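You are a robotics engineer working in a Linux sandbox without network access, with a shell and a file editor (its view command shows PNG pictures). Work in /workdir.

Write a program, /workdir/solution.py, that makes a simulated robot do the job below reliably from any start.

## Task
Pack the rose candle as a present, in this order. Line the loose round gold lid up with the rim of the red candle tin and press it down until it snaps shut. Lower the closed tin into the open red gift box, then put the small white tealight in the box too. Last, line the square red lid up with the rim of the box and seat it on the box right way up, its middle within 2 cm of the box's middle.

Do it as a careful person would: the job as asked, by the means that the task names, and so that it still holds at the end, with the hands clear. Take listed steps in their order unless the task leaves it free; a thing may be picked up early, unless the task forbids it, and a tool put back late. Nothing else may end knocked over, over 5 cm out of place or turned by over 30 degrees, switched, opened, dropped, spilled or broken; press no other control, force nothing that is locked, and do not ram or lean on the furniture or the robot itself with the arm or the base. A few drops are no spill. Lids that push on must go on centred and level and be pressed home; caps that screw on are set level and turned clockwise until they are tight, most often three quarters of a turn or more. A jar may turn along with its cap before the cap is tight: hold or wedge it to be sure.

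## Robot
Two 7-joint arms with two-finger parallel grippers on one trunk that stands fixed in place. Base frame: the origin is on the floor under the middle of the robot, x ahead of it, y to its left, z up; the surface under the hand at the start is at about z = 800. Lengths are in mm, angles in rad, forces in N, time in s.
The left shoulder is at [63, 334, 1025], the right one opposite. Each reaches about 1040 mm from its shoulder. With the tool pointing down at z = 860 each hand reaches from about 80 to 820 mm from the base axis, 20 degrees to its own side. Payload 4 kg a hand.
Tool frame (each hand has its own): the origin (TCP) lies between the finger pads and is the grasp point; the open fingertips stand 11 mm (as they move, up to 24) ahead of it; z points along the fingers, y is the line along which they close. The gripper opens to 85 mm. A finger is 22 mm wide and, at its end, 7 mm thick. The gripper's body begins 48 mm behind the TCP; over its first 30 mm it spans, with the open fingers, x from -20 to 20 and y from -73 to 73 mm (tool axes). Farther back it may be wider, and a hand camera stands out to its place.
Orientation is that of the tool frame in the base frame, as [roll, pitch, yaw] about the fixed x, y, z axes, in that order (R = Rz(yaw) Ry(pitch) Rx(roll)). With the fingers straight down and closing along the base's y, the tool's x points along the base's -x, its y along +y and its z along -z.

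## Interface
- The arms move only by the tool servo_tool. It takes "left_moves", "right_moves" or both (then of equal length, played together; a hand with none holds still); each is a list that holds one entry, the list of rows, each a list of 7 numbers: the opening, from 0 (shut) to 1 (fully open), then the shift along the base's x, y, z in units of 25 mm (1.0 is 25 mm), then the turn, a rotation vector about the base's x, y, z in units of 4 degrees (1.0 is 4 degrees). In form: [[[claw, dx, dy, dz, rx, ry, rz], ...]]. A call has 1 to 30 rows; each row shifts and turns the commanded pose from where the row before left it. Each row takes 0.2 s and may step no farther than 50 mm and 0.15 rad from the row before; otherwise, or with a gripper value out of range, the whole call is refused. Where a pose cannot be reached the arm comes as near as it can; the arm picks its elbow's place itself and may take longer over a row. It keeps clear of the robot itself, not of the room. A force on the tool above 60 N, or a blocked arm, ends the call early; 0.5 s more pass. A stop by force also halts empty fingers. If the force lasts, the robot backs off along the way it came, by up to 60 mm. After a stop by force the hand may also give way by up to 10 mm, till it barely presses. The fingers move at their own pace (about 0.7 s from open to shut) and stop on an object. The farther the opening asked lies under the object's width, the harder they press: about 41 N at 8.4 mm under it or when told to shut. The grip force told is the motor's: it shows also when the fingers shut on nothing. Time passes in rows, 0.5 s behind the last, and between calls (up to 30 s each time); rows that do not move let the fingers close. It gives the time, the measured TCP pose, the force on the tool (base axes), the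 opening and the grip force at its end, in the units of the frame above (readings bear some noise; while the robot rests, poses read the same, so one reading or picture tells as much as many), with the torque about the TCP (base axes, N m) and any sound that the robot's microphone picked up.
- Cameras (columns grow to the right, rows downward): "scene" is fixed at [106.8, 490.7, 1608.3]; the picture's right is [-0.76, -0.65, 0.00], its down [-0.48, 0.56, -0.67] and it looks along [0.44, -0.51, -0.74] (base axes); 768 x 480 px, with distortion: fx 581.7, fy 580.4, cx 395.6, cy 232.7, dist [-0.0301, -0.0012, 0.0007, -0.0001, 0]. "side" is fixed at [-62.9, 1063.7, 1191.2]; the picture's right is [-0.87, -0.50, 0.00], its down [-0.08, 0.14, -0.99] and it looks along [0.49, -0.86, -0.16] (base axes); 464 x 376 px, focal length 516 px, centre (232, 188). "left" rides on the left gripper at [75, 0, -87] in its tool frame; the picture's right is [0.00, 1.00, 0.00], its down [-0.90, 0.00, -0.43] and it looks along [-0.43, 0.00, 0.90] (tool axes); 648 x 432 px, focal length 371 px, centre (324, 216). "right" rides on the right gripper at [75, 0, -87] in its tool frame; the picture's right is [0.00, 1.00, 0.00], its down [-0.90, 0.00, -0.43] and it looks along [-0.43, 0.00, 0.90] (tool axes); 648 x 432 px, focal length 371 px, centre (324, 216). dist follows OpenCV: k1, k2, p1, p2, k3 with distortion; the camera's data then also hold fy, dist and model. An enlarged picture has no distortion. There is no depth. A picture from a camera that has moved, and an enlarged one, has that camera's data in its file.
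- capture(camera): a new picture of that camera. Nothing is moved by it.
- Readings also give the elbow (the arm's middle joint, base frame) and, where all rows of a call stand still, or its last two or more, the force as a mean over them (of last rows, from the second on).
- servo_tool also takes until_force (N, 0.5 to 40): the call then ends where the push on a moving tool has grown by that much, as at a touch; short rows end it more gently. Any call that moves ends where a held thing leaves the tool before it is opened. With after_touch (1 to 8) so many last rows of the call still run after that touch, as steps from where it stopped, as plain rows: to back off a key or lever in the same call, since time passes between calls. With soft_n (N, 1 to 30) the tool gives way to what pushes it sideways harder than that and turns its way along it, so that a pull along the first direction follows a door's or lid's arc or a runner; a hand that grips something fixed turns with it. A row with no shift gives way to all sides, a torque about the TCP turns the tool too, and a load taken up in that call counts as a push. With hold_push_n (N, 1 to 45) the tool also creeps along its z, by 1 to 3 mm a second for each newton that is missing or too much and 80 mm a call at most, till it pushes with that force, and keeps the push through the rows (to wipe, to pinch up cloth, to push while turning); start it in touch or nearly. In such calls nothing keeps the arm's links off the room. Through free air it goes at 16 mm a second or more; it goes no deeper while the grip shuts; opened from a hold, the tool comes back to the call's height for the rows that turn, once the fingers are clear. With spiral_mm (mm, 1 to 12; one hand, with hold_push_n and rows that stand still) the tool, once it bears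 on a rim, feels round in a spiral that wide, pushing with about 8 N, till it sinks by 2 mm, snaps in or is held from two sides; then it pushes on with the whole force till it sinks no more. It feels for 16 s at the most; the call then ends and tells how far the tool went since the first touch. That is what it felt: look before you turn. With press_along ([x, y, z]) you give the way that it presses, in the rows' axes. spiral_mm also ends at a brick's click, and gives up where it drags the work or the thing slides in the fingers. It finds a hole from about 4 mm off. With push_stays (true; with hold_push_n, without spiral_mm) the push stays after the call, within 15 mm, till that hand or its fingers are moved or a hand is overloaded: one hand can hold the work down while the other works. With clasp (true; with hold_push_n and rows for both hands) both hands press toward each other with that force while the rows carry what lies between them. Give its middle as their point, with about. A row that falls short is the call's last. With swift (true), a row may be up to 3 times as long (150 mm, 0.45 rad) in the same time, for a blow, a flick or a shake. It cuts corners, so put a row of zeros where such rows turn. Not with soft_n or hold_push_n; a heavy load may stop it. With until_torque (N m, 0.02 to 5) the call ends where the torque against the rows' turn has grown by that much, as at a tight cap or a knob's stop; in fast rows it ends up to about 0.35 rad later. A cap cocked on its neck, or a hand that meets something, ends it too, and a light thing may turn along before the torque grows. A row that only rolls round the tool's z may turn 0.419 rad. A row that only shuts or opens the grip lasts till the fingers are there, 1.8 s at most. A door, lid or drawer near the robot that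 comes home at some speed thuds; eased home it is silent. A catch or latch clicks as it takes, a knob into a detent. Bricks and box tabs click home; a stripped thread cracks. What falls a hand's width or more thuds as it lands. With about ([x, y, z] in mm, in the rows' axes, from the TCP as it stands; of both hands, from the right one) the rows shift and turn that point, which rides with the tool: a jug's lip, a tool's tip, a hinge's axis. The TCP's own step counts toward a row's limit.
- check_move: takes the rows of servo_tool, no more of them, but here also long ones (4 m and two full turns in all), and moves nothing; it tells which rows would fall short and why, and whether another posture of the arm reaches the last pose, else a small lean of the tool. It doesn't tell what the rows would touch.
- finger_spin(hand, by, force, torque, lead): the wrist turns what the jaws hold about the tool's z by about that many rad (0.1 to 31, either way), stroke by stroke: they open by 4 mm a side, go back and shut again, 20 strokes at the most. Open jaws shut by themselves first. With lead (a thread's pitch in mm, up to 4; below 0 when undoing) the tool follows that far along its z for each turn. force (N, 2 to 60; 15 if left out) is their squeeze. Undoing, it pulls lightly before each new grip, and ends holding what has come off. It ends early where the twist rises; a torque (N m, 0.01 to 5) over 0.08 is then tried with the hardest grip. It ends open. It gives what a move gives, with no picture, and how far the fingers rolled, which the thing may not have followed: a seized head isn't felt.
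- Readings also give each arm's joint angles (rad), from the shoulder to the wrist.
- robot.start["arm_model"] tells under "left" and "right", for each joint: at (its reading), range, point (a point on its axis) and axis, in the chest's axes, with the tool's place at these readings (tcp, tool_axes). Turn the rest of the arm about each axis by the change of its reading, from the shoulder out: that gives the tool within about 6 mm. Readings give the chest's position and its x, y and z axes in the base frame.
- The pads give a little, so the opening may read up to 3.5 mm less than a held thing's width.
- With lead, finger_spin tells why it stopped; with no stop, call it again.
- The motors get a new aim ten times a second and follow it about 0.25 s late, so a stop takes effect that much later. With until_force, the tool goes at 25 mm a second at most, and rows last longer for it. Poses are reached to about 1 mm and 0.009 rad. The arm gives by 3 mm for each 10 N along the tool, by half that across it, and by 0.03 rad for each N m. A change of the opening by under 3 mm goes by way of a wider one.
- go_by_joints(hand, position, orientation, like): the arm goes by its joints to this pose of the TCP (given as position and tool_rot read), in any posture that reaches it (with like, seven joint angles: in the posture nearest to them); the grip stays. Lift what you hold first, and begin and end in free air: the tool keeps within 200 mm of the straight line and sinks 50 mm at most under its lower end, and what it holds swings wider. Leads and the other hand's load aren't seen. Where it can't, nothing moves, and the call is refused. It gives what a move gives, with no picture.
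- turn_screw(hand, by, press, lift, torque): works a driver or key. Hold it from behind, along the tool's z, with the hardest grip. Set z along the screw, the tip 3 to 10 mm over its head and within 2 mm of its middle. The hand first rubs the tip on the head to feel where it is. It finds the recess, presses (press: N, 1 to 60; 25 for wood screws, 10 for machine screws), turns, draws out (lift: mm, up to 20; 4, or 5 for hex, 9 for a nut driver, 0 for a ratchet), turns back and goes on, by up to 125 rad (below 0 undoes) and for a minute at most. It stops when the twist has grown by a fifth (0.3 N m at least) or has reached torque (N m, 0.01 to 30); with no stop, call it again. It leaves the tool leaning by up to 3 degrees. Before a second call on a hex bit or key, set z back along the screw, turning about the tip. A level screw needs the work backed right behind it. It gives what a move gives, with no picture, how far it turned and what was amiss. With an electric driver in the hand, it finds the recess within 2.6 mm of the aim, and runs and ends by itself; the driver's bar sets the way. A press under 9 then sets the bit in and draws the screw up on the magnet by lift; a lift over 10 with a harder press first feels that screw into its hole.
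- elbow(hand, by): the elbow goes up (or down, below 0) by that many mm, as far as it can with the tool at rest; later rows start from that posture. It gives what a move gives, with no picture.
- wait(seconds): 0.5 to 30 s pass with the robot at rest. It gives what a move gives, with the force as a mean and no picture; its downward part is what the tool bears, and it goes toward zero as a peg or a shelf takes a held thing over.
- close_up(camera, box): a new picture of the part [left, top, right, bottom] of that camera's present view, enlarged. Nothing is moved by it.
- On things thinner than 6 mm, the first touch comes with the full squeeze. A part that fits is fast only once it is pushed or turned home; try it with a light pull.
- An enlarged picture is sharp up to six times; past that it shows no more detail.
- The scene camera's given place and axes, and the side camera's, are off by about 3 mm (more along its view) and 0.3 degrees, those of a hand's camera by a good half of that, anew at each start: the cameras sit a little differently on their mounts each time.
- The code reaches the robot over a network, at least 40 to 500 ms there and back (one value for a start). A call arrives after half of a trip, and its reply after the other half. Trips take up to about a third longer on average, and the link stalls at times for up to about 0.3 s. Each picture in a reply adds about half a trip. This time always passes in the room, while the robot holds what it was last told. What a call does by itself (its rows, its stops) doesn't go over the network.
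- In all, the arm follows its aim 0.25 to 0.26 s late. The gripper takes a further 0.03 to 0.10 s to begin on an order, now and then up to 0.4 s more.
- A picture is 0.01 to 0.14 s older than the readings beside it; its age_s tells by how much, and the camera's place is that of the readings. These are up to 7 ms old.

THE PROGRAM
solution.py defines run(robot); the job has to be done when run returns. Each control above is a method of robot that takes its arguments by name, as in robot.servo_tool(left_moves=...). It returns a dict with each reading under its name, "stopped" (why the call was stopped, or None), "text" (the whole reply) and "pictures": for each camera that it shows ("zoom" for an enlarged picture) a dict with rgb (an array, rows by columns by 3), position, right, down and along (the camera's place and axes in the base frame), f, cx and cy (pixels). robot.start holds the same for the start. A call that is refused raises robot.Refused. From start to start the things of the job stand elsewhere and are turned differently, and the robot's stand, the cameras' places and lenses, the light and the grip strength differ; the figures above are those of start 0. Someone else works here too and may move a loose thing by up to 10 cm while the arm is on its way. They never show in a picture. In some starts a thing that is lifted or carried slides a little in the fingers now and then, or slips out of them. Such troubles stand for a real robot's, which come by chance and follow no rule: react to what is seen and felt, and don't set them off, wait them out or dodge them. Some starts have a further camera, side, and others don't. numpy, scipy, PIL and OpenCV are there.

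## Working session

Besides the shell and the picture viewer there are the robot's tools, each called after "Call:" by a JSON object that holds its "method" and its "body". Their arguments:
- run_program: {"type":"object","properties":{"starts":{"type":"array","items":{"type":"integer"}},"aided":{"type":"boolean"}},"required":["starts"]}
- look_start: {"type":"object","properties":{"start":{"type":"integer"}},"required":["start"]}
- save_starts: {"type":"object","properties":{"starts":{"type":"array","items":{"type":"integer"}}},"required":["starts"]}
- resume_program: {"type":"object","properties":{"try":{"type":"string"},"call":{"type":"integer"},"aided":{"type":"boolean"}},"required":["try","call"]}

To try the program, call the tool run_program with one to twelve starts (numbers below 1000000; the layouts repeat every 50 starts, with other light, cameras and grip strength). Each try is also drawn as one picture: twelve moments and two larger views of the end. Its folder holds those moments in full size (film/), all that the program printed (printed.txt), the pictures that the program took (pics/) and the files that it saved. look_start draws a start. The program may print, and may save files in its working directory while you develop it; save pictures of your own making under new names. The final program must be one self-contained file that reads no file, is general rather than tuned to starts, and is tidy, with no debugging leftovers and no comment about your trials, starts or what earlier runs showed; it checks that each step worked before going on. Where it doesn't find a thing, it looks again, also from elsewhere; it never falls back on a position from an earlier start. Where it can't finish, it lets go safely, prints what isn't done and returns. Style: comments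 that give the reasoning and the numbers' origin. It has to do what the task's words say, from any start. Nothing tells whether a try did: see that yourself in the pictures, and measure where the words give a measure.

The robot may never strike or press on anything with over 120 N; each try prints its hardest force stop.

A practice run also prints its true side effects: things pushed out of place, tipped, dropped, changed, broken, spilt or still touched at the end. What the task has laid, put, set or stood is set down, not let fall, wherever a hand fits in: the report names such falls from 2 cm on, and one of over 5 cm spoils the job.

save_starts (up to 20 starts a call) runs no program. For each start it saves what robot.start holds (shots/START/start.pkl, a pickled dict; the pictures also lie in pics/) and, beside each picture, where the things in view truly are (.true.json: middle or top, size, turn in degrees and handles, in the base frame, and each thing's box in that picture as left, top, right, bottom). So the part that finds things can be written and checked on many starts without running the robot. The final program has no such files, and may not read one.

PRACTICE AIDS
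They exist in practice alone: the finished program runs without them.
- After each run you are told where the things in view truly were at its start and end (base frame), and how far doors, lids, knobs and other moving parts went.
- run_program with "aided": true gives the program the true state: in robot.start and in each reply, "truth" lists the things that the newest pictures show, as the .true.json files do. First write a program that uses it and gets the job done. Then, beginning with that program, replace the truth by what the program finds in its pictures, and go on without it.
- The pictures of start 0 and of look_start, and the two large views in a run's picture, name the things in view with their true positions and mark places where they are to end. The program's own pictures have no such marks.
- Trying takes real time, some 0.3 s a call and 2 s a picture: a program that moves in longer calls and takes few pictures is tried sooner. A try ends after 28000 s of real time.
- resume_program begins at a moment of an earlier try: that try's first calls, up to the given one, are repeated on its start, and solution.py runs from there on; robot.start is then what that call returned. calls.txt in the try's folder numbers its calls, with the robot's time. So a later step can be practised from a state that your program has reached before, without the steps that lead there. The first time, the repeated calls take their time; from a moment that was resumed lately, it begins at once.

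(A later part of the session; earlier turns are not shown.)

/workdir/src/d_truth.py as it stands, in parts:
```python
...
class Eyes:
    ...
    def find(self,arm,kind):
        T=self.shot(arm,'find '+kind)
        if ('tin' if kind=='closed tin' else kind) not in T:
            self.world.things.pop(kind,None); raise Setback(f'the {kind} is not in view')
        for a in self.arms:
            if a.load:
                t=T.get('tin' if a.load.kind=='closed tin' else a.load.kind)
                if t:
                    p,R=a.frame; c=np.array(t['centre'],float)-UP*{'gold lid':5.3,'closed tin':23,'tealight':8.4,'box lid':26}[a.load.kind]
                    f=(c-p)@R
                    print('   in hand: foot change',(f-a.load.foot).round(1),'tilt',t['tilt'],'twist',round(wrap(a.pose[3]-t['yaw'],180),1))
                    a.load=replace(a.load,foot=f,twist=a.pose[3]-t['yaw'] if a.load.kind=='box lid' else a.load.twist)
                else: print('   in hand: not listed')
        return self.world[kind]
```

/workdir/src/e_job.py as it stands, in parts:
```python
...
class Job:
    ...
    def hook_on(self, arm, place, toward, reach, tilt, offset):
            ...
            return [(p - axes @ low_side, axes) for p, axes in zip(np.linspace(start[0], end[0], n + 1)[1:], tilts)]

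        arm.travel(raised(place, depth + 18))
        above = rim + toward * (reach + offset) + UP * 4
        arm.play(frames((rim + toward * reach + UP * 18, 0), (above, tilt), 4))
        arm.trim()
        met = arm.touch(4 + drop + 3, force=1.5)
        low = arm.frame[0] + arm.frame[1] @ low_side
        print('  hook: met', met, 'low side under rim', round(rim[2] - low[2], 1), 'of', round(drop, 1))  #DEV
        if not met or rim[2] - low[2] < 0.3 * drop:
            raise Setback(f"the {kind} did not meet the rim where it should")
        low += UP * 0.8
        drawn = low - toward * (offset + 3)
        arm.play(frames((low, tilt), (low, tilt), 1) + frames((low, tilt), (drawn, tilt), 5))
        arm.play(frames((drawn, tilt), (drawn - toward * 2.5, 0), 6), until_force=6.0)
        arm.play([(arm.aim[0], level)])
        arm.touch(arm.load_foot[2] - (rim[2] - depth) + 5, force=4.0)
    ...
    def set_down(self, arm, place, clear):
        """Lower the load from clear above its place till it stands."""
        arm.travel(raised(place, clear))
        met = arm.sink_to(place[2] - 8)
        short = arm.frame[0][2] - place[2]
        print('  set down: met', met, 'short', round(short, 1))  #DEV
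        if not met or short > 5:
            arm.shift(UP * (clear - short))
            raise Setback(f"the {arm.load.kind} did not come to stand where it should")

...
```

```bash
cd /workdir && for i in 8 10 11 12 13 14 15 16 17 18 19 5; do echo == $i; grep -E "in hand|hook: s|set down|press:|MOVED" runs/012_start$i/trace.txt | grep -v "MOVED tin" | cut -c1-110 | tr '\n' '|' | sed 's/   */ /g; s/foot change//g; s/low side under rim//g; s/met True//g; s/in hand: //g; s/twist [-0-9.]*//g; s/moved \[[^]]*\]//g; s/heard//; s/tilt 0//g'; echo; done; grep -m1 -B6 -A2 SETBACK runs/012_start11/trace.txt | cut -c1-430; grep -m1 -B6 -A12 SETBACK runs/012_start12/trace.txt | cut -c1-230;  grep -m1 -B9 -A12 SETBACK runs/012_start19/trace.txt | cut -c1-130
```

```text
== 8
  [-0.7 -0.5 -1.4] tilt 1 | hook: sunk 5.6 | press: top 850.0  snap|  [-0.6 0.2 0.3]  | set down:  short 0.8|  [-1. -0.1 1.7]  | set down:  short 0.4|  [-0.2 0.2 -0.8]  | hook: sunk 25.7 | MOVED box [641.0, -8.0, 848.0] -155.0 -> [647.0, -10.0, 848.0] -155.0 |
== 10
  [ 0.5 0.3 -1. ] tilt 1 | hook: sunk 6.3 | press: top 849.7  snap|  [-0.2 0.3 0.7]  | set down:  short 0.6|  [-0.2 0.3 -0.7]  | set down:  short 0.5|  [ 0.2 0.6 -0.2]  | hook: sunk 25.9 | MOVED box [579.0, -52.0, 848.0] -7.0 -> [584.0, -48.0, 848.0] -7.0 |
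== 11
  [-0.4 -0.1 -0.8] tilt 1 | hook: sunk 6.1 | press: top 850.1  snap|
== 12
  [-0.8 0.3 -0.4] tilt 1 | hook: sunk 6.2 | press: top 850.0  snap|
== 13
  [-0.1 -0.3 -1.4]  | hook: sunk 5.6 | press: top 849.8  snap|  [-0.5 -0.7 -0.4]  | set down:  short 1.1|  [-0. -0.6 -0.3]  | set down:  short -0.3|  [0. 0.7 0.4]  | hook: sunk 26.5 | MOVED box [633.0, -4.0, 848.0] -160.0 -> [637.0, -6.0, 848.0] -160.0 |
== 14
  [ 0.2 -0.1 -1. ] tilt 1 | hook: sunk 6.4 | press: top 850.0  snap|  [0.7 0.3 0.4]  | set down:  short 0.7|  [0.3 0.3 0.1]  | set down:  short -0.3|  [ 0.2 0.1 -0.6]  | hook: sunk 25.6 | MOVED box [532.0, 51.0, 848.0] 27.0 -> [537.0, 49.0, 848.0] 27.0 |
== 15
  [-0.4 0.2 -1. ] tilt 1 | hook: sunk 6.3 | press: top 849.9  snap|  [-0.2 0.3 -0.5]  | set down:  short 1.3|  [-0.1 -0.2 -0.5]  | set down:  short 0.1| MOVED box lid [537.0, -235.0, 826.0] 12.0 -> [605.0, -230.0, 826.0] 12.0 |  [-0.4 0.3 -0.1]  | hook: sunk 26.0 | MOVED box [466.0, 42.0, 848.0] 145.0 -> [472.0, 42.0, 848.0] 145.0 |
== 16
  [ 0.5 0.1 -0.7]  | hook: sunk 6.5 | press: top 849.9  snap|  [ 0.4 -0.9 -0. ]  | set down:  short 1.3|  [ 0.6 0.2 -0.1]  | set down:  short -0.1|  [ 0.6 -0.2 -0.2]  | hook: sunk 26.5 | MOVED box [670.0, -31.0, 848.0] -23.0 -> [676.0, -29.0, 848.0] -22.0 |
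== 17
  [-0.5 0.1 -1.5] tilt 1 | hook: sunk 5.6 |
== 18
  [ 0.2 0. -1.1] tilt 1 | hook: sunk 6.0 | press: top 850.1  snap|  [-0.2 0.3 0.2]  | set down:  short 0.9|  [-0.1 -0.3 -0.7]  | set down:  short 0.3|  [-0.2 -0.4 0.1]  | hook: sunk 26.6 | MOVED box [563.0, 76.0, 848.0] 64.0 -> [567.0, 77.0, 848.0] 64.0 |
== 19
  [ 0.2 0.3 -1. ] tilt 1 | hook: sunk 5.9 | press: top 850.0  snap|  [-0.4 0.6 0.6]  | set down:  short 0.5| MOVED tealight [620.0, 205.0, 808.0] -166.0 -> [528.0, 225.0, 808.0] -171.0 |  [-0.1 -0.3 -1. ]  | set down:  short 0.3|  [-0.2 0.1 -0.3]  | hook: sunk 25.8 | MOVED box [656.0, -122.0, 848.0] 76.0 -> [660.0, -120.0, 848.0] 76.0 |
== 5
  [-1.2 0.2 -0.4]  | hook: sunk 5.8 | press: top 850.0  snap|  [-0.7 -0.2 0.4]  | set down:  short 1.1|  [-0.7 0.2 -0.1]  | set down:  short -0.2|  [-0.2 -0.1 -0.4]  | hook: sunk 25.9 | MOVED box [679.0, 87.0, 848.0] 176.0 -> [682.0, 91.0, 848.0] 176.0 |
    l t88 [734.9 464.7 882.4  50.1  24. ] err[-0.   1.9 -0.7] F[0.3, -0.6, -0.1] op85.1 q7 1.7   
    l t91 [735.3 464.8 852.6  50.1  24. ] err[ 0.9 -0.1  0.1] F[0.1, -0.3, 0.7] op85.1 q7 1.6 {'until_force': 4.0}  
    l t92 [734.4 464.5 852.7  50.1  24. ] err[ 0.9 -0.5  0.3] F[0.4, -0.1, -0.5] op85.1 q7 1.6   
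    l t94 [734.3 464.2 852.5  49.9  24.4] err[-0.1 -0.7 -0. ] F[-1.2, 0.5, 0.2] op69.6 q7 1.6   
    l t96 [735.5 463.9 876.6  49.9  24.3] err[ 1.1 -1.  -0.9] F[0.6, -0.7, -1.2] op69.6 q7 1.7   
    l t102 [665.2  92.6 962.6  17.1  24.1] err[ 6.1 28.4  2.7] F[0.4, -0.1, -1.2] op69.6 q7 1.7   {'left hand out of reach, approached as far as the arm can': 'row 16 (row 16: joint 1 at its end (1 is at the shoulder); short by 29.0 mm and 0.0 rad)'}
SETBACK the left hand fell short of its aim
    l t104 [665.2  92.8 965.3  17.1  24.1] err[0.  0.2 0.3] F[0.7, -0.3, -1.2] op69.6 q7 1.7   
    l t106 [648.2  89.3 964.4  18.   24.1] err[166.5 101.   86.9] F[0.3, -0.9, -0.7] op69.6 q7 1.6   {'left hand out of reach, approached as far as the arm can': 'row 1 (row 1: joint 1 at its end (1 is at the shoulder); short by 9.0 mm and 0.017 rad)'}
    l t92 [760.7 332.  881.8 139.8 -17.1] err[ 0.7  0.3 -0.2] F[0.0, -0.4, 0.4] op84.7 q7 1.0   
    l t94 [760.6 331.9 882.  140.3 -16.7] err[ 1.3  0.6 -0.1] F[-0.3, 0.3, -0.7] op84.7 q7 0.9   
    l t96 [760.  332.2 851.8 140.3 -16.7] err[-0.   0.5 -0.2] F[0.0, 0.2, -0.5] op84.7 q7 1.0 {'until_force': 4.0}  
    l t98 [759.5 332.1 852.1 140.2 -17. ] err[-0.5  0.4  0.1] F[-0.2, 0.1, 0.0] op71.7 q7 1.0   
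    l t100 [760.1 331.6 876.4 140.3 -17. ] err[ 0.1 -0.1 -0.6] F[0.0, 0.2, -1.7] op71.7 q7 0.9   
    l t105 [683.5 228.5 979.2 134.1 -17.2] err[ 56.8 332.9  19. ] F[0.4, -0.5, 0.5] op0.2 q7 0.9  stopped in row 7 (left hand): the held thing left the tool; the commanded pose is now the measured one 
SETBACK the closed tin slipped out of the fingers
    l t108 [ 288.4  521.2 1117.2  135.6   -0.1] err[-1.6  1.2 -2.8] F[0.0, 0.4, -0.5] op0.2 q7 1.5   
    l t111 [ 288.9  520.9 1117.2  135.5    0. ] err[-1.1  0.9 -2.8] F[0.3, 0.2, -0.5] op85.3 q7 1.5   
    r t113 [ 288.9 -519.4 1119.4  -75.     0.2] err[-1.1  0.6 -0.6] F[-0.3, 0.0, -0.2] op85.3 q7 2.5   
    l t117 [ 339.1  332.  1167.5   20.2   15.1] err[-0.9  2.  -2.5] F[0.0, -0.5, 0.3] op85.3 q7 2.7   
  look 8 scan
   MOVED tin [762.0, 330.0, 823.0] 106.0 -> [725.0, 273.0, 823.0] 99.0 tilt 0
    l t120 [ 337.7  122.6 1167.8    0.2   15.1] err[-2.3  2.6 -2.2] F[0.2, -0.4, -0.4] op85.3 q7 2.4   
  look 9 scan
    l t124 [ 288.6  522.3 1117.5   75.2    0.2] err[-1.4  2.3 -2.5] F[-0.9, 0.1, 0.2] op85.3 q7 2.5   
    r t127 [ 337.4  -99.5 1169.4    0.1   15. ] err[-2.6  0.5 -0.6] F[0.3, 0.0, 0.5] op85.3 q7 2.3   
  look 10 scan
    r t130 [ 337.8 -260.4 1169.3    0.1   15.1] err[-2.2 -0.4 -0.7] F[0.5, 0.3, 0.3] op85.3 q7 2.9   
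   changed gold lid [652.0, -123.0, 950.0] -129.0 -> [668.0, -142.0, 848.0] -129.0 tilt 0
    l t126 [616.1 229.1 871.7 100.1 -23.8] err[0.3 0.1 0.3] F[0.4, 0.1, -0.7] op55.9 q7 1.6   
    l t127 [619.5 213.2 855.4 100.1 -23.8] err[ 0.9  0.3 -0.6] F[0.5, 0.2, -0.5] op55.9 q7 1.6   
    l t128 [618.4 212.9 856.4 100.1 -23.8] err[ 0.7  0.4 -0.3] F[-0.5, 0.1, 0.5] op55.9 q7 1.6   
    l t130 [617.6 213.  827.  100.2 -23.8] err[-1.   0.1 -0.5] F[0.3, 0.1, -0.3] op55.9 q7 1.6 {'until_force': 4.0}  
    l t131 [619.1 213.  828.3  99.6 -24.1] err[-0.5  0.3  0.2] F[0.0, 0.5, -0.9] op55.9 q7 1.6   
    l t133 [619.1 213.  828.3  99.6 -24.1] err[0.5 0.1 0.8] F[0.7, 0.5, -0.4] op0.0 q7 1.6   
    l t136 [619.2 213.  828.3  99.6 -24.1] err[0.6 0.1 0.8] F[-1.1, 0.8, -0.2] op56.0 q7 1.6   
    l t137 [618.7 213.3 868.2  99.6 -24. ] err[0.1 0.4 0.7] F[0.1, 1.2, -0.6] op56.0 q7 1.6   
SETBACK the fingers shut to 0 mm, which is not the tealight's width
    l t139 [618.6 212.5 912.7  99.6 -24.1] err[-0.  -0.4  0.2] F[0.5, -0.4, 0.2] op56.0 q7 1.5   
    l t142 [ 287.8  520.1 1120.5  104.6   -0.3] err[-2.2  0.1  0.5] F[0.5, -0.1, -0.2] op56.0 q7 2.0   
    l t144 [ 288.   520.  1120.9  104.6   -0.2] err[-2.   0.   0.9] F[0.0, 0.9, -0.9] op85.2 q7 2.0   
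    r t146 [ 290.  -521.4 1120.2  -74.8   -0.1] err[ 0.  -1.4  0.2] F[-0.4, 0.2, -0.2] op85.0 q7 2.5   
    l t149 [ 339.1  330.5 1170.7   19.4   14.9] err[-0.9  0.5  0.7] F[0.4, 0.1, 0.7] op85.2 q7 2.8   
  look 10 scan
   MOVED tealight [620.0, 205.0, 808.0] -166.0 -> [528.0, 225.0, 808.0] -171.0 tilt 0
    l t152 [ 339.   119.1 1170.5   -0.4   14.9] err[-1.  -0.9  0.5] F[1.2, 0.3, -0.1] op85.2 q7 2.4   
  look 11 scan
    l t155 [ 288.8  520.3 1120.6   74.5   -0.1] err[-1.2  0.3  0.6] F[-0.2, -0.3, -0.8] op85.2 q7 2.5   
    r t158 [ 341.5 -100.9 1169.7    0.    14.9] err[ 1.5 -0.9 -0.3] F[-0.1, 0.0, -0.3] op85.0 q7 2.3   
  look 12 scan
```

```bash
cd /workdir; ls; wc -l src/*; cat build.py; cat src/a_geometry.py
```

```text
base.py
build.py
cam.py
colstat.py
fake.py
mont.py
pics
runs
shots
solution.py
src
start0
t_plan.py
t_post.py
t_route.py
truth.py
  212 src/a_geometry.py
  228 src/b_arm.py
   63 src/c_view.py
   63 src/d_truth.py
    0 src/dev_tail.py
  398 src/e_job.py
  964 total
"""build.py truth|eyes [final]: joins src/ into solution.py"""
import sys,re
eyes=sys.argv[1]; final=len(sys.argv)>2
TRACE='''
import builtins
SHORT=[]
def print(*a):
    t=' '.join(str(x) for x in a)
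    with open('trace.txt','a') as f: f.write(t+'\\n')
    if not t.startswith((' ','STEP')): builtins.print(t)
def trace(arm, options):
    r=arm.reply; s=arm.side
    extra={k:v for k,v in r.items() if k not in('stopped','text','time','truth','pictures') and not k.startswith(('left_','right_','chest','left joints','right joints','stopped'))}
    print('    %s t%.0f %s err%s F%s op%.1f q7 %.1f %s %s %s'%(s[0],r['time'],arm.pose.round(1),(arm.frame[0]-arm.aim[0]).round(1),r[s+'_force'],arm.opening,r[s+'_joint angles'][6],options or '',(r['stopped'] or '').replace('the force on the tool changed by as much as was asked; the commanded pose now lies on the row\\'s line, as far along as the tool got','TOUCH'),extra or ''))
'''
out=''
for f in ['a_geometry','b_arm','c_view','d_'+eyes,'e_job']:
    for line in open(f'src/{f}.py'):
        if line.startswith('from ') and '#DEV' in line: continue
        if final and '#DEV' in line: continue
        out+=line
if not final: out+='\nnp.set_printoptions(suppress=True,linewidth=200)\n'+TRACE+open('src/dev_tail.py').read()
open('solution.py','w').write(out)
import itertools
from dataclasses import dataclass, replace
from functools import lru_cache

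import cv2
import numpy as np
from scipy.sparse.csgraph import dijkstra
from scipy.spatial.transform import Rotation

UP = np.array([0.0, 0.0, 1.0])
TABLE = 800.0


class Setback(Exception):
    """A step did not go as planned; the message says what was seen or felt."""


class NoRoom(Setback):
    """No pose of the arms fits."""


# ---------------------------------------------------------------- the things

@dataclass(frozen=True)
class Shape:
    half: float           # radius, or half the side
    height: float
    square: bool = False
    wall: float = 0.0     # thickness of the wall where the hand goes inside


# Measured sizes of the things.
SHAPES = {
    "tin": Shape(33.0, 46.0),
    "closed tin": Shape(35.0, 49.0),
    "gold lid": Shape(35.0, 11.0),
    "tealight": Shape(19.0, 17.0),
    "box": Shape(65.3, 97.0, True, 2.8),
    "box lid": Shape(69.3, 30.0, True),
    "white tin": Shape(33.0, 46.0),
    "green tin": Shape(35.0, 49.0),
}
BOX_FLOOR = 3.0
BOW = Shape(35.0, 52.0)   # the bow on the box lid, as a post from the lid's foot


@dataclass(frozen=True)
class Thing:
    kind: str
    foot: np.ndarray      # the middle of its underside
    yaw: float = 0.0      # of its sides, in degrees

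    @property
    def shape(self):
        return SHAPES[self.kind]

    @property
    def top(self):
        return self.foot + UP * self.shape.height

    def outline(self, height, half=None, n=48):
        """n points round it at this height over its foot."""
        angle = np.arange(n) * 2 * np.pi / n
        ring = np.c_[np.cos(angle), np.sin(angle), np.zeros(n)]
        if self.shape.square:
            ring /= np.abs(ring).max(1, keepdims=True)
        return self.foot + UP * height + (half or self.shape.half) * ring @ turn(UP, self.yaw).T

    def distance(self, points):
        """Signed distance of points from its body."""
        local = (points - self.foot) @ turn(UP, self.yaw)
        gaps = []
        for shape in (self.shape, BOW) if self.kind == "box lid" else (self.shape,):
            if shape.square:
                side = corner_distance(abs(local[..., 0]) - shape.half, abs(local[..., 1]) - shape.half)
            else:
                side = np.hypot(local[..., 0], local[..., 1]) - shape.half
            if shape.wall:
                side = abs(side + shape.wall / 2) - shape.wall / 2
            gaps.append(corner_distance(side, local[..., 2] - shape.height))
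        return np.min(gaps, 0)


def corner_distance(a, b):
    """Signed distance from a solid corner, given those from its two faces."""
    return np.hypot(np.maximum(a, 0), np.maximum(b, 0)) + np.minimum(np.maximum(a, b), 0)


def turn(axis, degrees):
    return Rotation.from_rotvec(np.radians(degrees) * np.asarray(axis, float)).as_matrix()


def unit(v):
    return v / np.maximum(np.linalg.norm(v, axis=-1, keepdims=True), 1e-9)


def wrap(degrees, period=360.0):
    return (degrees + period / 2) % period - period / 2


def ahead(heading):
    return np.array([np.cos(np.radians(heading)), np.sin(np.radians(heading)), 0.0])


# ------------------------------------------------------------------ the hand
# A pose is [x, y, z, heading, lean]. At heading 0 the fingers close along y and the camera is on the
# robot's side; a lean tips the fingers forward about the closing line, which takes the wrist back
# from the wall and the shelf. The heading is not wrapped, as the wrist cannot turn on for ever.

def attitude(pose):
    pose = np.asarray(pose, float)
    angles = np.stack([np.full(pose.shape[:-1], 180.0), -pose[..., 4], pose[..., 3]], -1)
    return Rotation.from_euler("xyz", angles, degrees=True).as_matrix() * [-1, -1, 1]


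def raised(pose, by):
    return pose + np.array([0, 0, by, 0, 0])


def fingertip(opening):
    """How far the tips stand ahead of the TCP: they swing on links 57.5 mm long, 11 mm when open."""
    return np.sqrt(57.5 ** 2 - (opening / 2 - 5.7) ** 2) - 33.0


def hand_parts(opening):
    """The hand as convex parts, each a list of cross-sections (z, x from, x to, y from, y to)."""
    a, t = opening / 2, fingertip(opening)
    parts = [
        [(-48, -20, 20, -30, 30), (-78, -22, 22, -38, 38)],       # palm
        [(-80, -38, 38, -38, 38), (-260, -46, 46, -46, 46)],      # body and wrist
        [(-80, -55, -34, -25, 25), (-118, -55, -34, -25, 25)],    # plug
        [(-78, 60, 98, -45, 45), (-160, 30, 80, -45, 45)],        # camera
    ]
    for s in (-1, 1):
        parts += [
            [(t, -11, 11, s * a, s * (a + 7)), (t - 6, -11, 11, s * a, s * (a + 13)),
             (t - 38, -11, 11, s * a, s * (a + 14))],                                     # pad
            [(t - 38, -13.5, 13.5, s * a, s * (a + 20)), (t - 51, -13.5, 13.5, s * a, s * (a + 32)),
             (-86, -13.5, 13.5, s * 30, s * 70)],                                         # outer links
            [(t - 42, -19.5, 19.5, s * (a + 2), s * (a + 16)), (-78, -19.5, 19.5, s * 8, s * 24)],  # inner link
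        ]
    return parts


@lru_cache(maxsize=None)
def hand_points(opening):
    """Points on the hand's skin in the tool frame: 7 mm apart on the fingers, 20 mm farther back."""
    points = []
    for part in hand_parts(opening):
        spacing = 7.0 if part[0][0] > -45 else 20.0
        for near, far in zip(part, part[1:]):
            for z, x0, x1, y0, y1 in np.linspace(near, far, int((near[0] - far[0]) / spacing) + 2):
                xs, ys = (np.linspace(p, q, int(abs(q - p) / (1.7 * spacing)) + 2) for p, q in ((x0, x1), (y0, y1)))
                points += [(x, y, z) for x in xs for y in ys if x in (x0, x1) or y in (y0, y1)]
    return np.unique(np.round(points, 1), axis=0)


# ------------------------------------------------------------------- the arm
# Lengths and limits are those of robot.start["arm_model"].

UPPER_ARM, FOREARM, WRIST = 420.8, 314.4, 309.5
SIGN = {"left": 1, "right": -1}


def posture(side, poses):
    """Elbow and wrist with the elbow up, the wrist's roll, and the room left to the arm's limits.

    The roll is counted from where the last joint reads 180 degrees; that joint ends 5 degrees short
    of it on both sides. The room is in mm, with a degree counted as 2 mm.
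    """
    shoulder = np.array([60.0, 330.0 * SIGN[side], 1025.0])
    axes = attitude(poses)
    wrist = poses[:, :3] - WRIST * axes[:, :, 2]
    span = np.linalg.norm(wrist - shoulder, axis=1, keepdims=True)
    line = (wrist - shoulder) / span
    along = (UPPER_ARM ** 2 - FOREARM ** 2 + span ** 2) / (2 * span)
    aside = np.sqrt(np.maximum(UPPER_ARM ** 2 - along ** 2, 0))
    elbow = shoulder + along * line + aside * unit(UP - line * line[:, 2:])
    forearm = unit(wrist - elbow)
    bend = np.degrees(np.arccos(np.clip((forearm * axes[:, :, 2]).sum(1), -1, 1)))
    hinge = np.cross(forearm, axes[:, :, 2])
    roll = np.degrees(np.arctan2(-(hinge * axes[:, :, 0]).sum(1), (hinge * axes[:, :, 1]).sum(1)))
    rough = poses[:, 3] - np.degrees(np.arctan2(line[:, 1], line[:, 0]))
    roll = SIGN[side] * (rough + wrap(roll - rough))
    room = np.min([UPPER_ARM + FOREARM - 10 - span[:, 0], span[:, 0] - 260,
                   2 * (114 - bend), 2 * (bend - 20), 2 * (roll - 7), 2 * (353 - roll)], 0)
    return elbow, wrist, roll, room


# ------------------------------------------------------------------ the room

class World:
    """What has been seen: the things on the table, and the wall behind it."""

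    def __init__(self):
        self.things = {}
        self.wall = None

    def __getitem__(self, kind):
        if kind not in self.things:
            raise Setback(f"the {kind} has not been found")
        return self.things[kind]

    def furniture_distance(self, points):
        """Distance from the wall and from the shelf on it.

        The shelf is 240 mm deep with its underside 535 mm over the table. Its brackets reach 165 mm
        out and down; they are taken to be everywhere along it.
        """
        out, under = self.wall - points[..., 0], TABLE + 535 - points[..., 2]
        brackets = corner_distance((out + under - 168) / np.sqrt(2), -under)
        return np.min([out, corner_distance(out - 240, under), brackets], 0)
```

```bash
cd /workdir; cat src/b_arm.py
```

```text
from a_geometry import *  #DEV


# ------------------------------------------------------------ moving one arm

@dataclass(frozen=True)
class Load:
    """A thing as it sits in the hand."""
    kind: str
    foot: np.ndarray      # in the tool frame
    lean: float           # the hand's lean at which it is level
    twist: float          # the hand's heading less the thing's yaw
    width: float          # the opening at which it is held

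    @property
    def axes(self):
        """Its axes in the tool frame."""
        return attitude([0, 0, 0, self.twist, self.lean]).T

    def points(self):
        body = Thing(self.kind, np.zeros(3))
        return self.foot + np.vstack([body.outline(h, n=24) for h in (0, body.shape.height)]) @ self.axes.T

    def pose_at(self, foot, heading):
        """The hand's pose that has it level with its foot at this place."""
        return np.array([*(foot - attitude([0, 0, 0, heading, self.lean]) @ self.foot), heading, self.lean])


def between(a, b, step):
    """Poses from a to b, at most step mm and 7 degrees apart (a row may turn 8.6)."""
    n = int(max(np.linalg.norm(b[:3] - a[:3]) / step, np.linalg.norm(b[3:] - a[3:]) / 7)) + 1
    return np.linspace(a, b, n + 1)[1:]


class Arm:
    def __init__(self, robot, side, world):
        self.robot, self.side, self.world = robot, side, world
        self.reply = robot.start
        self.aim = self.frame          # rows count from the commanded pose, so that is kept here
        self.claw = 85.0
        self.load = None
        self.other = None
        self.heard = ""

    # ---- readings

    def read(self, name):
        return np.array(self.reply[f"{self.side}_{name}"], float)

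    @property
    def frame(self):
        return self.read("position"), Rotation.from_euler("xyz", self.read("tool_rot")).as_matrix()

    @property
    def opening(self):
        return float(self.read("opening"))

    @property
    def pose(self):
        """The present pose; the last joint's reading tells which turn the heading is in."""
        place, axes = self.frame
        heading = np.degrees(np.arctan2(-axes[0, 1], axes[1, 1]))
        pose = np.array([*place, heading, np.degrees(np.arctan2(axes[:, 2] @ ahead(heading), -axes[2, 2]))])
        roll = 180 - np.degrees(self.read("joint angles")[6])
        pose[3] += 360 * SIGN[self.side] * round((roll - posture(self.side, pose[None])[2][0]) / 360)
        return pose

    @property
    def load_foot(self):
        place, axes = self.frame
        return place + axes @ self.load.foot

    # ---- motion

    def play(self, frames, loose=False, **options):
        """Go through these (place, axes), one a row. Returns whether something stopped the arm."""
        for first in range(0, len(frames), 30):
            rows = []
            for place, axes in frames[first:first + 30]:
                swing = Rotation.from_matrix(axes @ self.aim[1].T).as_rotvec(degrees=True)
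                rows.append([self.claw / 85, *((place - self.aim[0]) / 25).tolist(), *(swing / 4).tolist()])
                self.aim = place, axes
            self.reply = self.robot.servo_tool(**{f"{self.side}_moves": [rows]}, **options)
            self.heard += str(self.reply.get("heard", ""))
            trace(self, options)  #DEV
            stopped = bool(self.reply["stopped"])
            astray = np.linalg.norm(self.frame[0] - self.aim[0]) > 15 or "out of reach" in self.reply["text"]
            if stopped or astray or loose:
                self.aim = self.frame
            if self.load and self.opening < self.load.width - 6:
                kind, self.load = self.load.kind, None
                self.claw = self.opening
                raise Setback(f"the {kind} slipped out of the fingers")
            if stopped:
                return True
            if astray and not loose:
                raise Setback(f"the {self.side} hand fell short of its aim")
        return False

    def shift(self, by, step=10.0, **options):
        place, axes = self.aim
        n = int(np.linalg.norm(by) / step) + 1
        return self.play([(place + np.asarray(by) * k / n, axes) for k in range(1, n + 1)], **options)

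    def touch(self, depth, force=3.0):
        """Sink till the hand or its load meets something. Returns whether it did."""
        return self.shift(-UP * depth, step=4.0, until_force=force)

    def sink_to(self, height, force=3.0):
        """Go straight down to this height of the TCP in true stages. Returns whether it met something."""
        for stage in np.linspace(self.aim[0][2], height, int((self.aim[0][2] - height) / 45) + 2)[1:]:
            self.trim()
            if self.touch(self.aim[0][2] - stage, force):
                return True
        return False

    def grip(self, opening):
        self.claw = float(np.clip(opening, 0, 85))
        self.play([self.aim] * 5)      # the fingers need up to 0.7 s, and may begin 0.4 s late

    def trim(self):
        """Take out the millimetre or so by which the arm stays off its aim."""
        (place, axes), (now, now_axes) = self.aim, self.frame
        if np.linalg.norm(place - now) > 0.7 or abs(axes - now_axes).max() > 0.006:
            self.play([(2 * place - now, axes @ now_axes.T @ axes)] * 2)
            self.aim = place, axes

    def press(self, force):
        """Press straight down with this force, then lift off."""
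        self.play([self.aim] * 3, loose=True, hold_push_n=force, press_along=[0, 0, -1])
        # The arm gives 0.6 mm a newton, so the commanded pose now lies that far under the hand.
        give = self.read("force")[2] * 0.6
        self.play([(self.aim[0] + UP * (give + 25) * k / 4, self.aim[1]) for k in range(1, 5)], loose=True)

    def travel(self, goal):
        """Go to a pose by the lowest way that is clear."""
        start = self.pose
        poses = []
        for corner in self.route(start, goal):
            poses += [*between(start, corner, 30.0 if self.load else 40.0), corner]
            start = corner
        if self.play([(pose[:3], attitude(pose)) for pose in poses]):
            raise Setback(f"the {self.side} arm was stopped on its way: {self.reply['stopped']}")

    # ---- planning

    def gaps(self, poses, opening, skip=(), load=None, beside=None):
        """For each pose the gaps to the things, to the furniture (or the other arm, at the poses
        given as beside) and to the arm's limits."""
        points = hand_points(round(opening))
        if load:
            points = np.vstack([points, load.points()])
        points = poses[:, None, :3] + points @ attitude(poses).transpose(0, 2, 1)
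        things = np.full(len(poses), 100.0)
        for kind, thing in self.world.things.items():
            near = np.linalg.norm(poses[:, :3] - thing.top, axis=1) < 270
            if kind not in skip and near.any():
                things[near] = np.minimum(things[near], thing.distance(points[near]).min(1))
        _, wrist, _, limits = posture(self.side, poses)
        links = self.links(poses)
        # The wrist joint is 55 mm in radius, the forearm 45; hand and camera stay within 95 of their axis.
        solid = [self.world.furniture_distance(points).min(1),
                 self.world.furniture_distance(wrist) - 55,
                 self.world.furniture_distance(links[:, :8]).min(1) - 45]
        if beside is not None:
            theirs = self.other.links(beside).reshape(-1, 3)
            solid.append(np.linalg.norm(links[:, :, None] - theirs, axis=3).min((1, 2)) - 2 * 95)
        return np.stack([things, np.min(solid, 0), limits], 1)

    def links(self, poses):
        """For each pose, 8 points from elbow to wrist and 6 from there to the TCP."""
        elbow, wrist, _, _ = posture(self.side, poses)
        return np.stack([*np.linspace(elbow, wrist, 8), *np.linspace(wrist, poses[:, :3], 6)], 1)

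    def risk(self, poses, opening, lifts=(0,), **kwargs):
        """How tight each pose is, also raised by each of the lifts: infinite where it does not fit."""
        risk = np.full(len(poses), np.inf)
        within = posture(self.side, poses)[3] > 0
        if within.any():
            gaps = np.min([self.gaps(raised(poses[within], lift), opening, **kwargs) for lift in lifts], 0)
            spare = gaps - (-1.5, 4.0, 0.0)
            risk[within] = np.where(spare.min(1) > 0, np.exp(-abs(spare) / (4.0, 10.0, 12.0)).sum(1), np.inf)
        return risk

    def route(self, start, goal):
        """Corners of the shortest clear way between two poses, out of a net of poses around the straight one."""
        state = dict(opening=self.opening, load=self.load, beside=self.other.pose[None])
        ends = np.array([start, goal])
        at_ends = self.gaps(ends, **state) - 1.5
        hang = self.load.points()[:, 2].max() if self.load else 24.0

        def lack(poses):
            """By how much each pose lacks the room asked for, which is less close to an end that has less."""
            away = np.linalg.norm(poses[:, None] - ends, axis=2)
            wanted = np.minimum((14, 14, 4), (at_ends + 0.07 * away[..., None]).min(1))
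            # Things may have been moved since they were seen, so long ways lead above the tallest.
            height = np.minimum(TABLE + SHAPES["box"].height + 10 + hang, (ends[:, 2] - 20 + 0.6 * away).min(1))
            return np.maximum((wanted - self.gaps(poses, **state)).max(1), (height - poses[:, 2]) / 8).clip(0)

        if lack(between(start, goal, 15.0)).max() == 0:
            return [goal]
        nodes = []
        for share, turned, back, rise in itertools.product(
                (0, 0.25, 0.5, 0.75, 1), (0, None, 1), (0, 50, 110, 190, 290), (0, 30, 60, 85, 110, 150)):
            place = (start + share * (goal - start))[:3]
            facing = (start + (share if turned is None else turned) * (goal - start))[3:]
            nodes.append([place[0] - back, place[1], max(place[2], ends[:, 2].min() + rise), *facing])
            if not self.load and rise > 80:
                nodes.append([*nodes[-1][:4], 0.0])       # an empty hand may turn upright
        nodes = np.unique(np.round(nodes), axis=0)
        nodes = np.vstack([ends, nodes[lack(nodes) < 5]])
        cost = np.linalg.norm(nodes[:, None] - nodes, axis=2) + 30
        lacks = {}
        for _ in range(400):      # a leg is looked at only once it is part of the best way
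            before = dijkstra(cost, indices=1, return_predecessors=True)[1]
            way = [0]
            while way[-1] != 1:
                way.append(before[way[-1]])
            legs = list(zip(way, way[1:]))
            fresh = [leg for leg in legs if leg not in lacks]
            if not fresh:
                if max(lacks[leg] for leg in legs) < 8:
                    return list(nodes[way[1:]])
                break
            for a, b in fresh:
                lacks[a, b] = lacks[b, a] = lack(between(nodes[a], nodes[b], 15.0)).max()
                cost[a, b] = cost[b, a] = cost[a, b] + 20 * lacks[a, b] + 3 * lacks[a, b] ** 2
        raise Setback(f"no clear way was found for the {self.side} hand")
```

```bash
cd /workdir; cat src/c_view.py src/d_truth.py
```

```text
from b_arm import *  #DEV


# -------------------------------------------------------------------- seeing

@dataclass(frozen=True)
class Camera:
    place: np.ndarray
    axes: np.ndarray      # columns: right, down, along
    f: float
    centre: np.ndarray
    size: tuple           # columns, rows

    @staticmethod
    def of(picture):
        return Camera(np.array(picture["position"], float),
                      np.array([picture["right"], picture["down"], picture["along"]], float).T,
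                      picture["f"], np.array([picture["cx"], picture["cy"]]), picture["rgb"].shape[1::-1])

    def moved(self, place, axes):
        return replace(self, place=place + axes @ self.place, axes=axes @ self.axes)

    def seen_from(self, place, axes):
        return self.moved(-place @ axes, axes.T)

    def project(self, points):
        local = (points - self.place) @ self.axes
        return self.centre + self.f * local[..., :2] / np.maximum(local[..., 2:], 1e-3)

    def onto(self, pixels, height):
        """Where the rays of these pixels meet a level plane."""
        rays = np.insert((np.asarray(pixels, float) - self.centre) / self.f, 2, 1.0, axis=-1) @ self.axes.T
        return self.place + rays * (height - self.place[2]) / np.minimum(rays[..., 2:], -1e-3)


def sample(image, pixels):
    """The image at these pixels, interpolated; zero outside it."""
    flat = np.clip(pixels, -1e4, 1e4).astype(np.float32).reshape(-1, 1, 2)
    values = [cv2.remap(image, flat[i:i + 30000], None, cv2.INTER_LINEAR) for i in range(0, len(flat), 30000)]
    return np.concatenate(values).reshape(pixels.shape[:-1] + image.shape[2:])


def free_view(camera, opening, load=None):
    """1 where a hand's camera, given in the tool frame, looks past the fingers and what they hold."""
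    free = np.ones(camera.size[::-1], np.float32)
    solids = [np.array([(x, y, z) for z, x0, x1, y0, y1 in part for x in (x0, x1) for y in (y0, y1)])
              for part in hand_parts(opening) if part[0][0] > -60]
    for solid in solids + ([load.points()] if load else []):
        hull = cv2.convexHull(np.clip(camera.project(solid), -1e4, 1e4).astype(np.int32))
        cv2.fillConvexPoly(free, hull, 0.0)
    return cv2.erode(free, np.ones((15, 15)))     # 7 px is 2.5 mm at the fingers


def hidden(points, eye, things):
    """Which points lie behind one of the things, as seen from the eye."""
    behind = np.zeros(points.shape[:-1], bool)
    rays = unit(eye - points)
    for thing in things:
        climb = (thing.top[2] - points[..., 2:]) / np.maximum(rays[..., 2:], 0.1)
        for share in np.linspace(0.1, 1.0, 7):
            side = thing.distance(points + rays * climb * share)
            behind |= (side < 3.0) & (climb[..., 0] > 2)
    return behind
from c_view import *  #DEV
import pickle
NAMES={'rose tin candle':'tin','gift box':'box','tealight':'tealight','box lid':'box lid','vanilla tin candle':'white tin','sage tin candle':'green tin'}
LAST={}
CZ={'tin':23,'box':48,'tealight':8.4,'box lid':26,'white tin':23,'green tin':23,'gold lid':5.3}
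def parse_truth(truth):
    out={}
    sage=[t for t in truth if t['name']=='sage tin candle']
    for t in truth:
        k=NAMES.get(t['name'])
        if t['name']=='tin lid':
            g=sage[0]['centre'] if sage else LAST.get('green tin',{}).get('centre')
            k='gold lid' if (t['centre'][2]<830 or t['centre'][2]>846 or (g is not None and np.hypot(*(np.array(g)-t['centre'])[:2])>20)) else None
        if k: out[k]=t
    return out
class Eyes:
    def __init__(self, robot, world, arms):
        self.robot, self.world = robot, world
        self.mount = {a.side: Camera.of(robot.start["pictures"][a.side]).seen_from(*a.frame) for a in arms}
        self.handled=set(); self.arms=arms; self.n=0; self.closed=False
        self.note(robot.start['truth'],None)
        w=self.world.things
        self.world.wall=w['white tin'].foot[0]+290 if 'white tin' in w else w['gold lid'].foot[0]+360 if 'gold lid' in w else 800
    def note(self,truth,arm):
        held=[a.load.kind for a in self.arms if a.load]
        T=parse_truth(truth); self.handled|=set(held)
        g,t=T.get('gold lid') or LAST.get('gold lid'),T.get('tin') or LAST.get('tin')
        self.closed=bool(g and t and 'gold lid' not in held and np.linalg.norm(np.array(g['centre'])-t['centre']-UP*21.5)<3.5) or 'closed tin' in held
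        for k in (('tin','gold lid') if self.closed else ('closed tin',)): self.world.things.pop(k,None)
        for k,t in T.items():
            o=LAST.get(k)
            if o and k not in held and not (k in('tin','gold lid') and 'closed tin' in held) and (np.linalg.norm(np.array(o['centre'])-t['centre'])>1.5 or abs(wrap(o['yaw']-t['yaw']))>2):
                print('   MOVED' if k not in self.handled else '   changed',k,o['centre'],o['yaw'],'->',t['centre'],t['yaw'],'tilt',t['tilt'])
            LAST[k]=t
            if self.closed and k=='gold lid': continue
            kk='closed tin' if self.closed and k=='tin' else k
            if kk in held: continue
            self.world.things[kk]=Thing(kk,np.array([*t['centre'][:2],t['centre'][2]-CZ[k]],float),t['yaw'])
        return T
    def shot(self,arm,why):
        r=self.robot.capture(camera=arm.side)
        pic=r['pictures'][arm.side]
        rec=dict(why=why,side=arm.side,frame=arm.frame,opening=arm.opening,load=None if not arm.load else dict(vars(arm.load)),picture=pic,truth=r['truth'],
                 other=dict(frame=arm.other.frame,opening=arm.other.opening,load=None if not arm.other.load else dict(vars(arm.other.load))),start={k:self.robot.start['pictures'][k] for k in('left','right')} if self.n==0 else None,
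                 start_frames={s:(self.robot.start[s+'_position'],self.robot.start[s+'_tool_rot'],self.robot.start[s+'_opening']) for s in SIGN})
        pickle.dump(rec,open(f'look_{self.n:02d}.pkl','wb')); self.n+=1
        print('  look',self.n-1,why)
        return self.note(r['truth'],arm)
    def scan(self,arm): self.shot(arm,'scan')
    def find(self,arm,kind):
        T=self.shot(arm,'find '+kind)
        if ('tin' if kind=='closed tin' else kind) not in T:
            self.world.things.pop(kind,None); raise Setback(f'the {kind} is not in view')
        for a in self.arms:
            if a.load:
                t=T.get('tin' if a.load.kind=='closed tin' else a.load.kind)
                if t:
                    p,R=a.frame; c=np.array(t['centre'],float)-UP*{'gold lid':5.3,'closed tin':23,'tealight':8.4,'box lid':26}[a.load.kind]
                    f=(c-p)@R
                    print('   in hand: foot change',(f-a.load.foot).round(1),'tilt',t['tilt'],'twist',round(wrap(a.pose[3]-t['yaw'],180),1))
                    a.load=replace(a.load,foot=f,twist=a.pose[3]-t['yaw'] if a.load.kind=='box lid' else a.load.twist)
                else: print('   in hand: not listed')
        return self.world[kind]
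```

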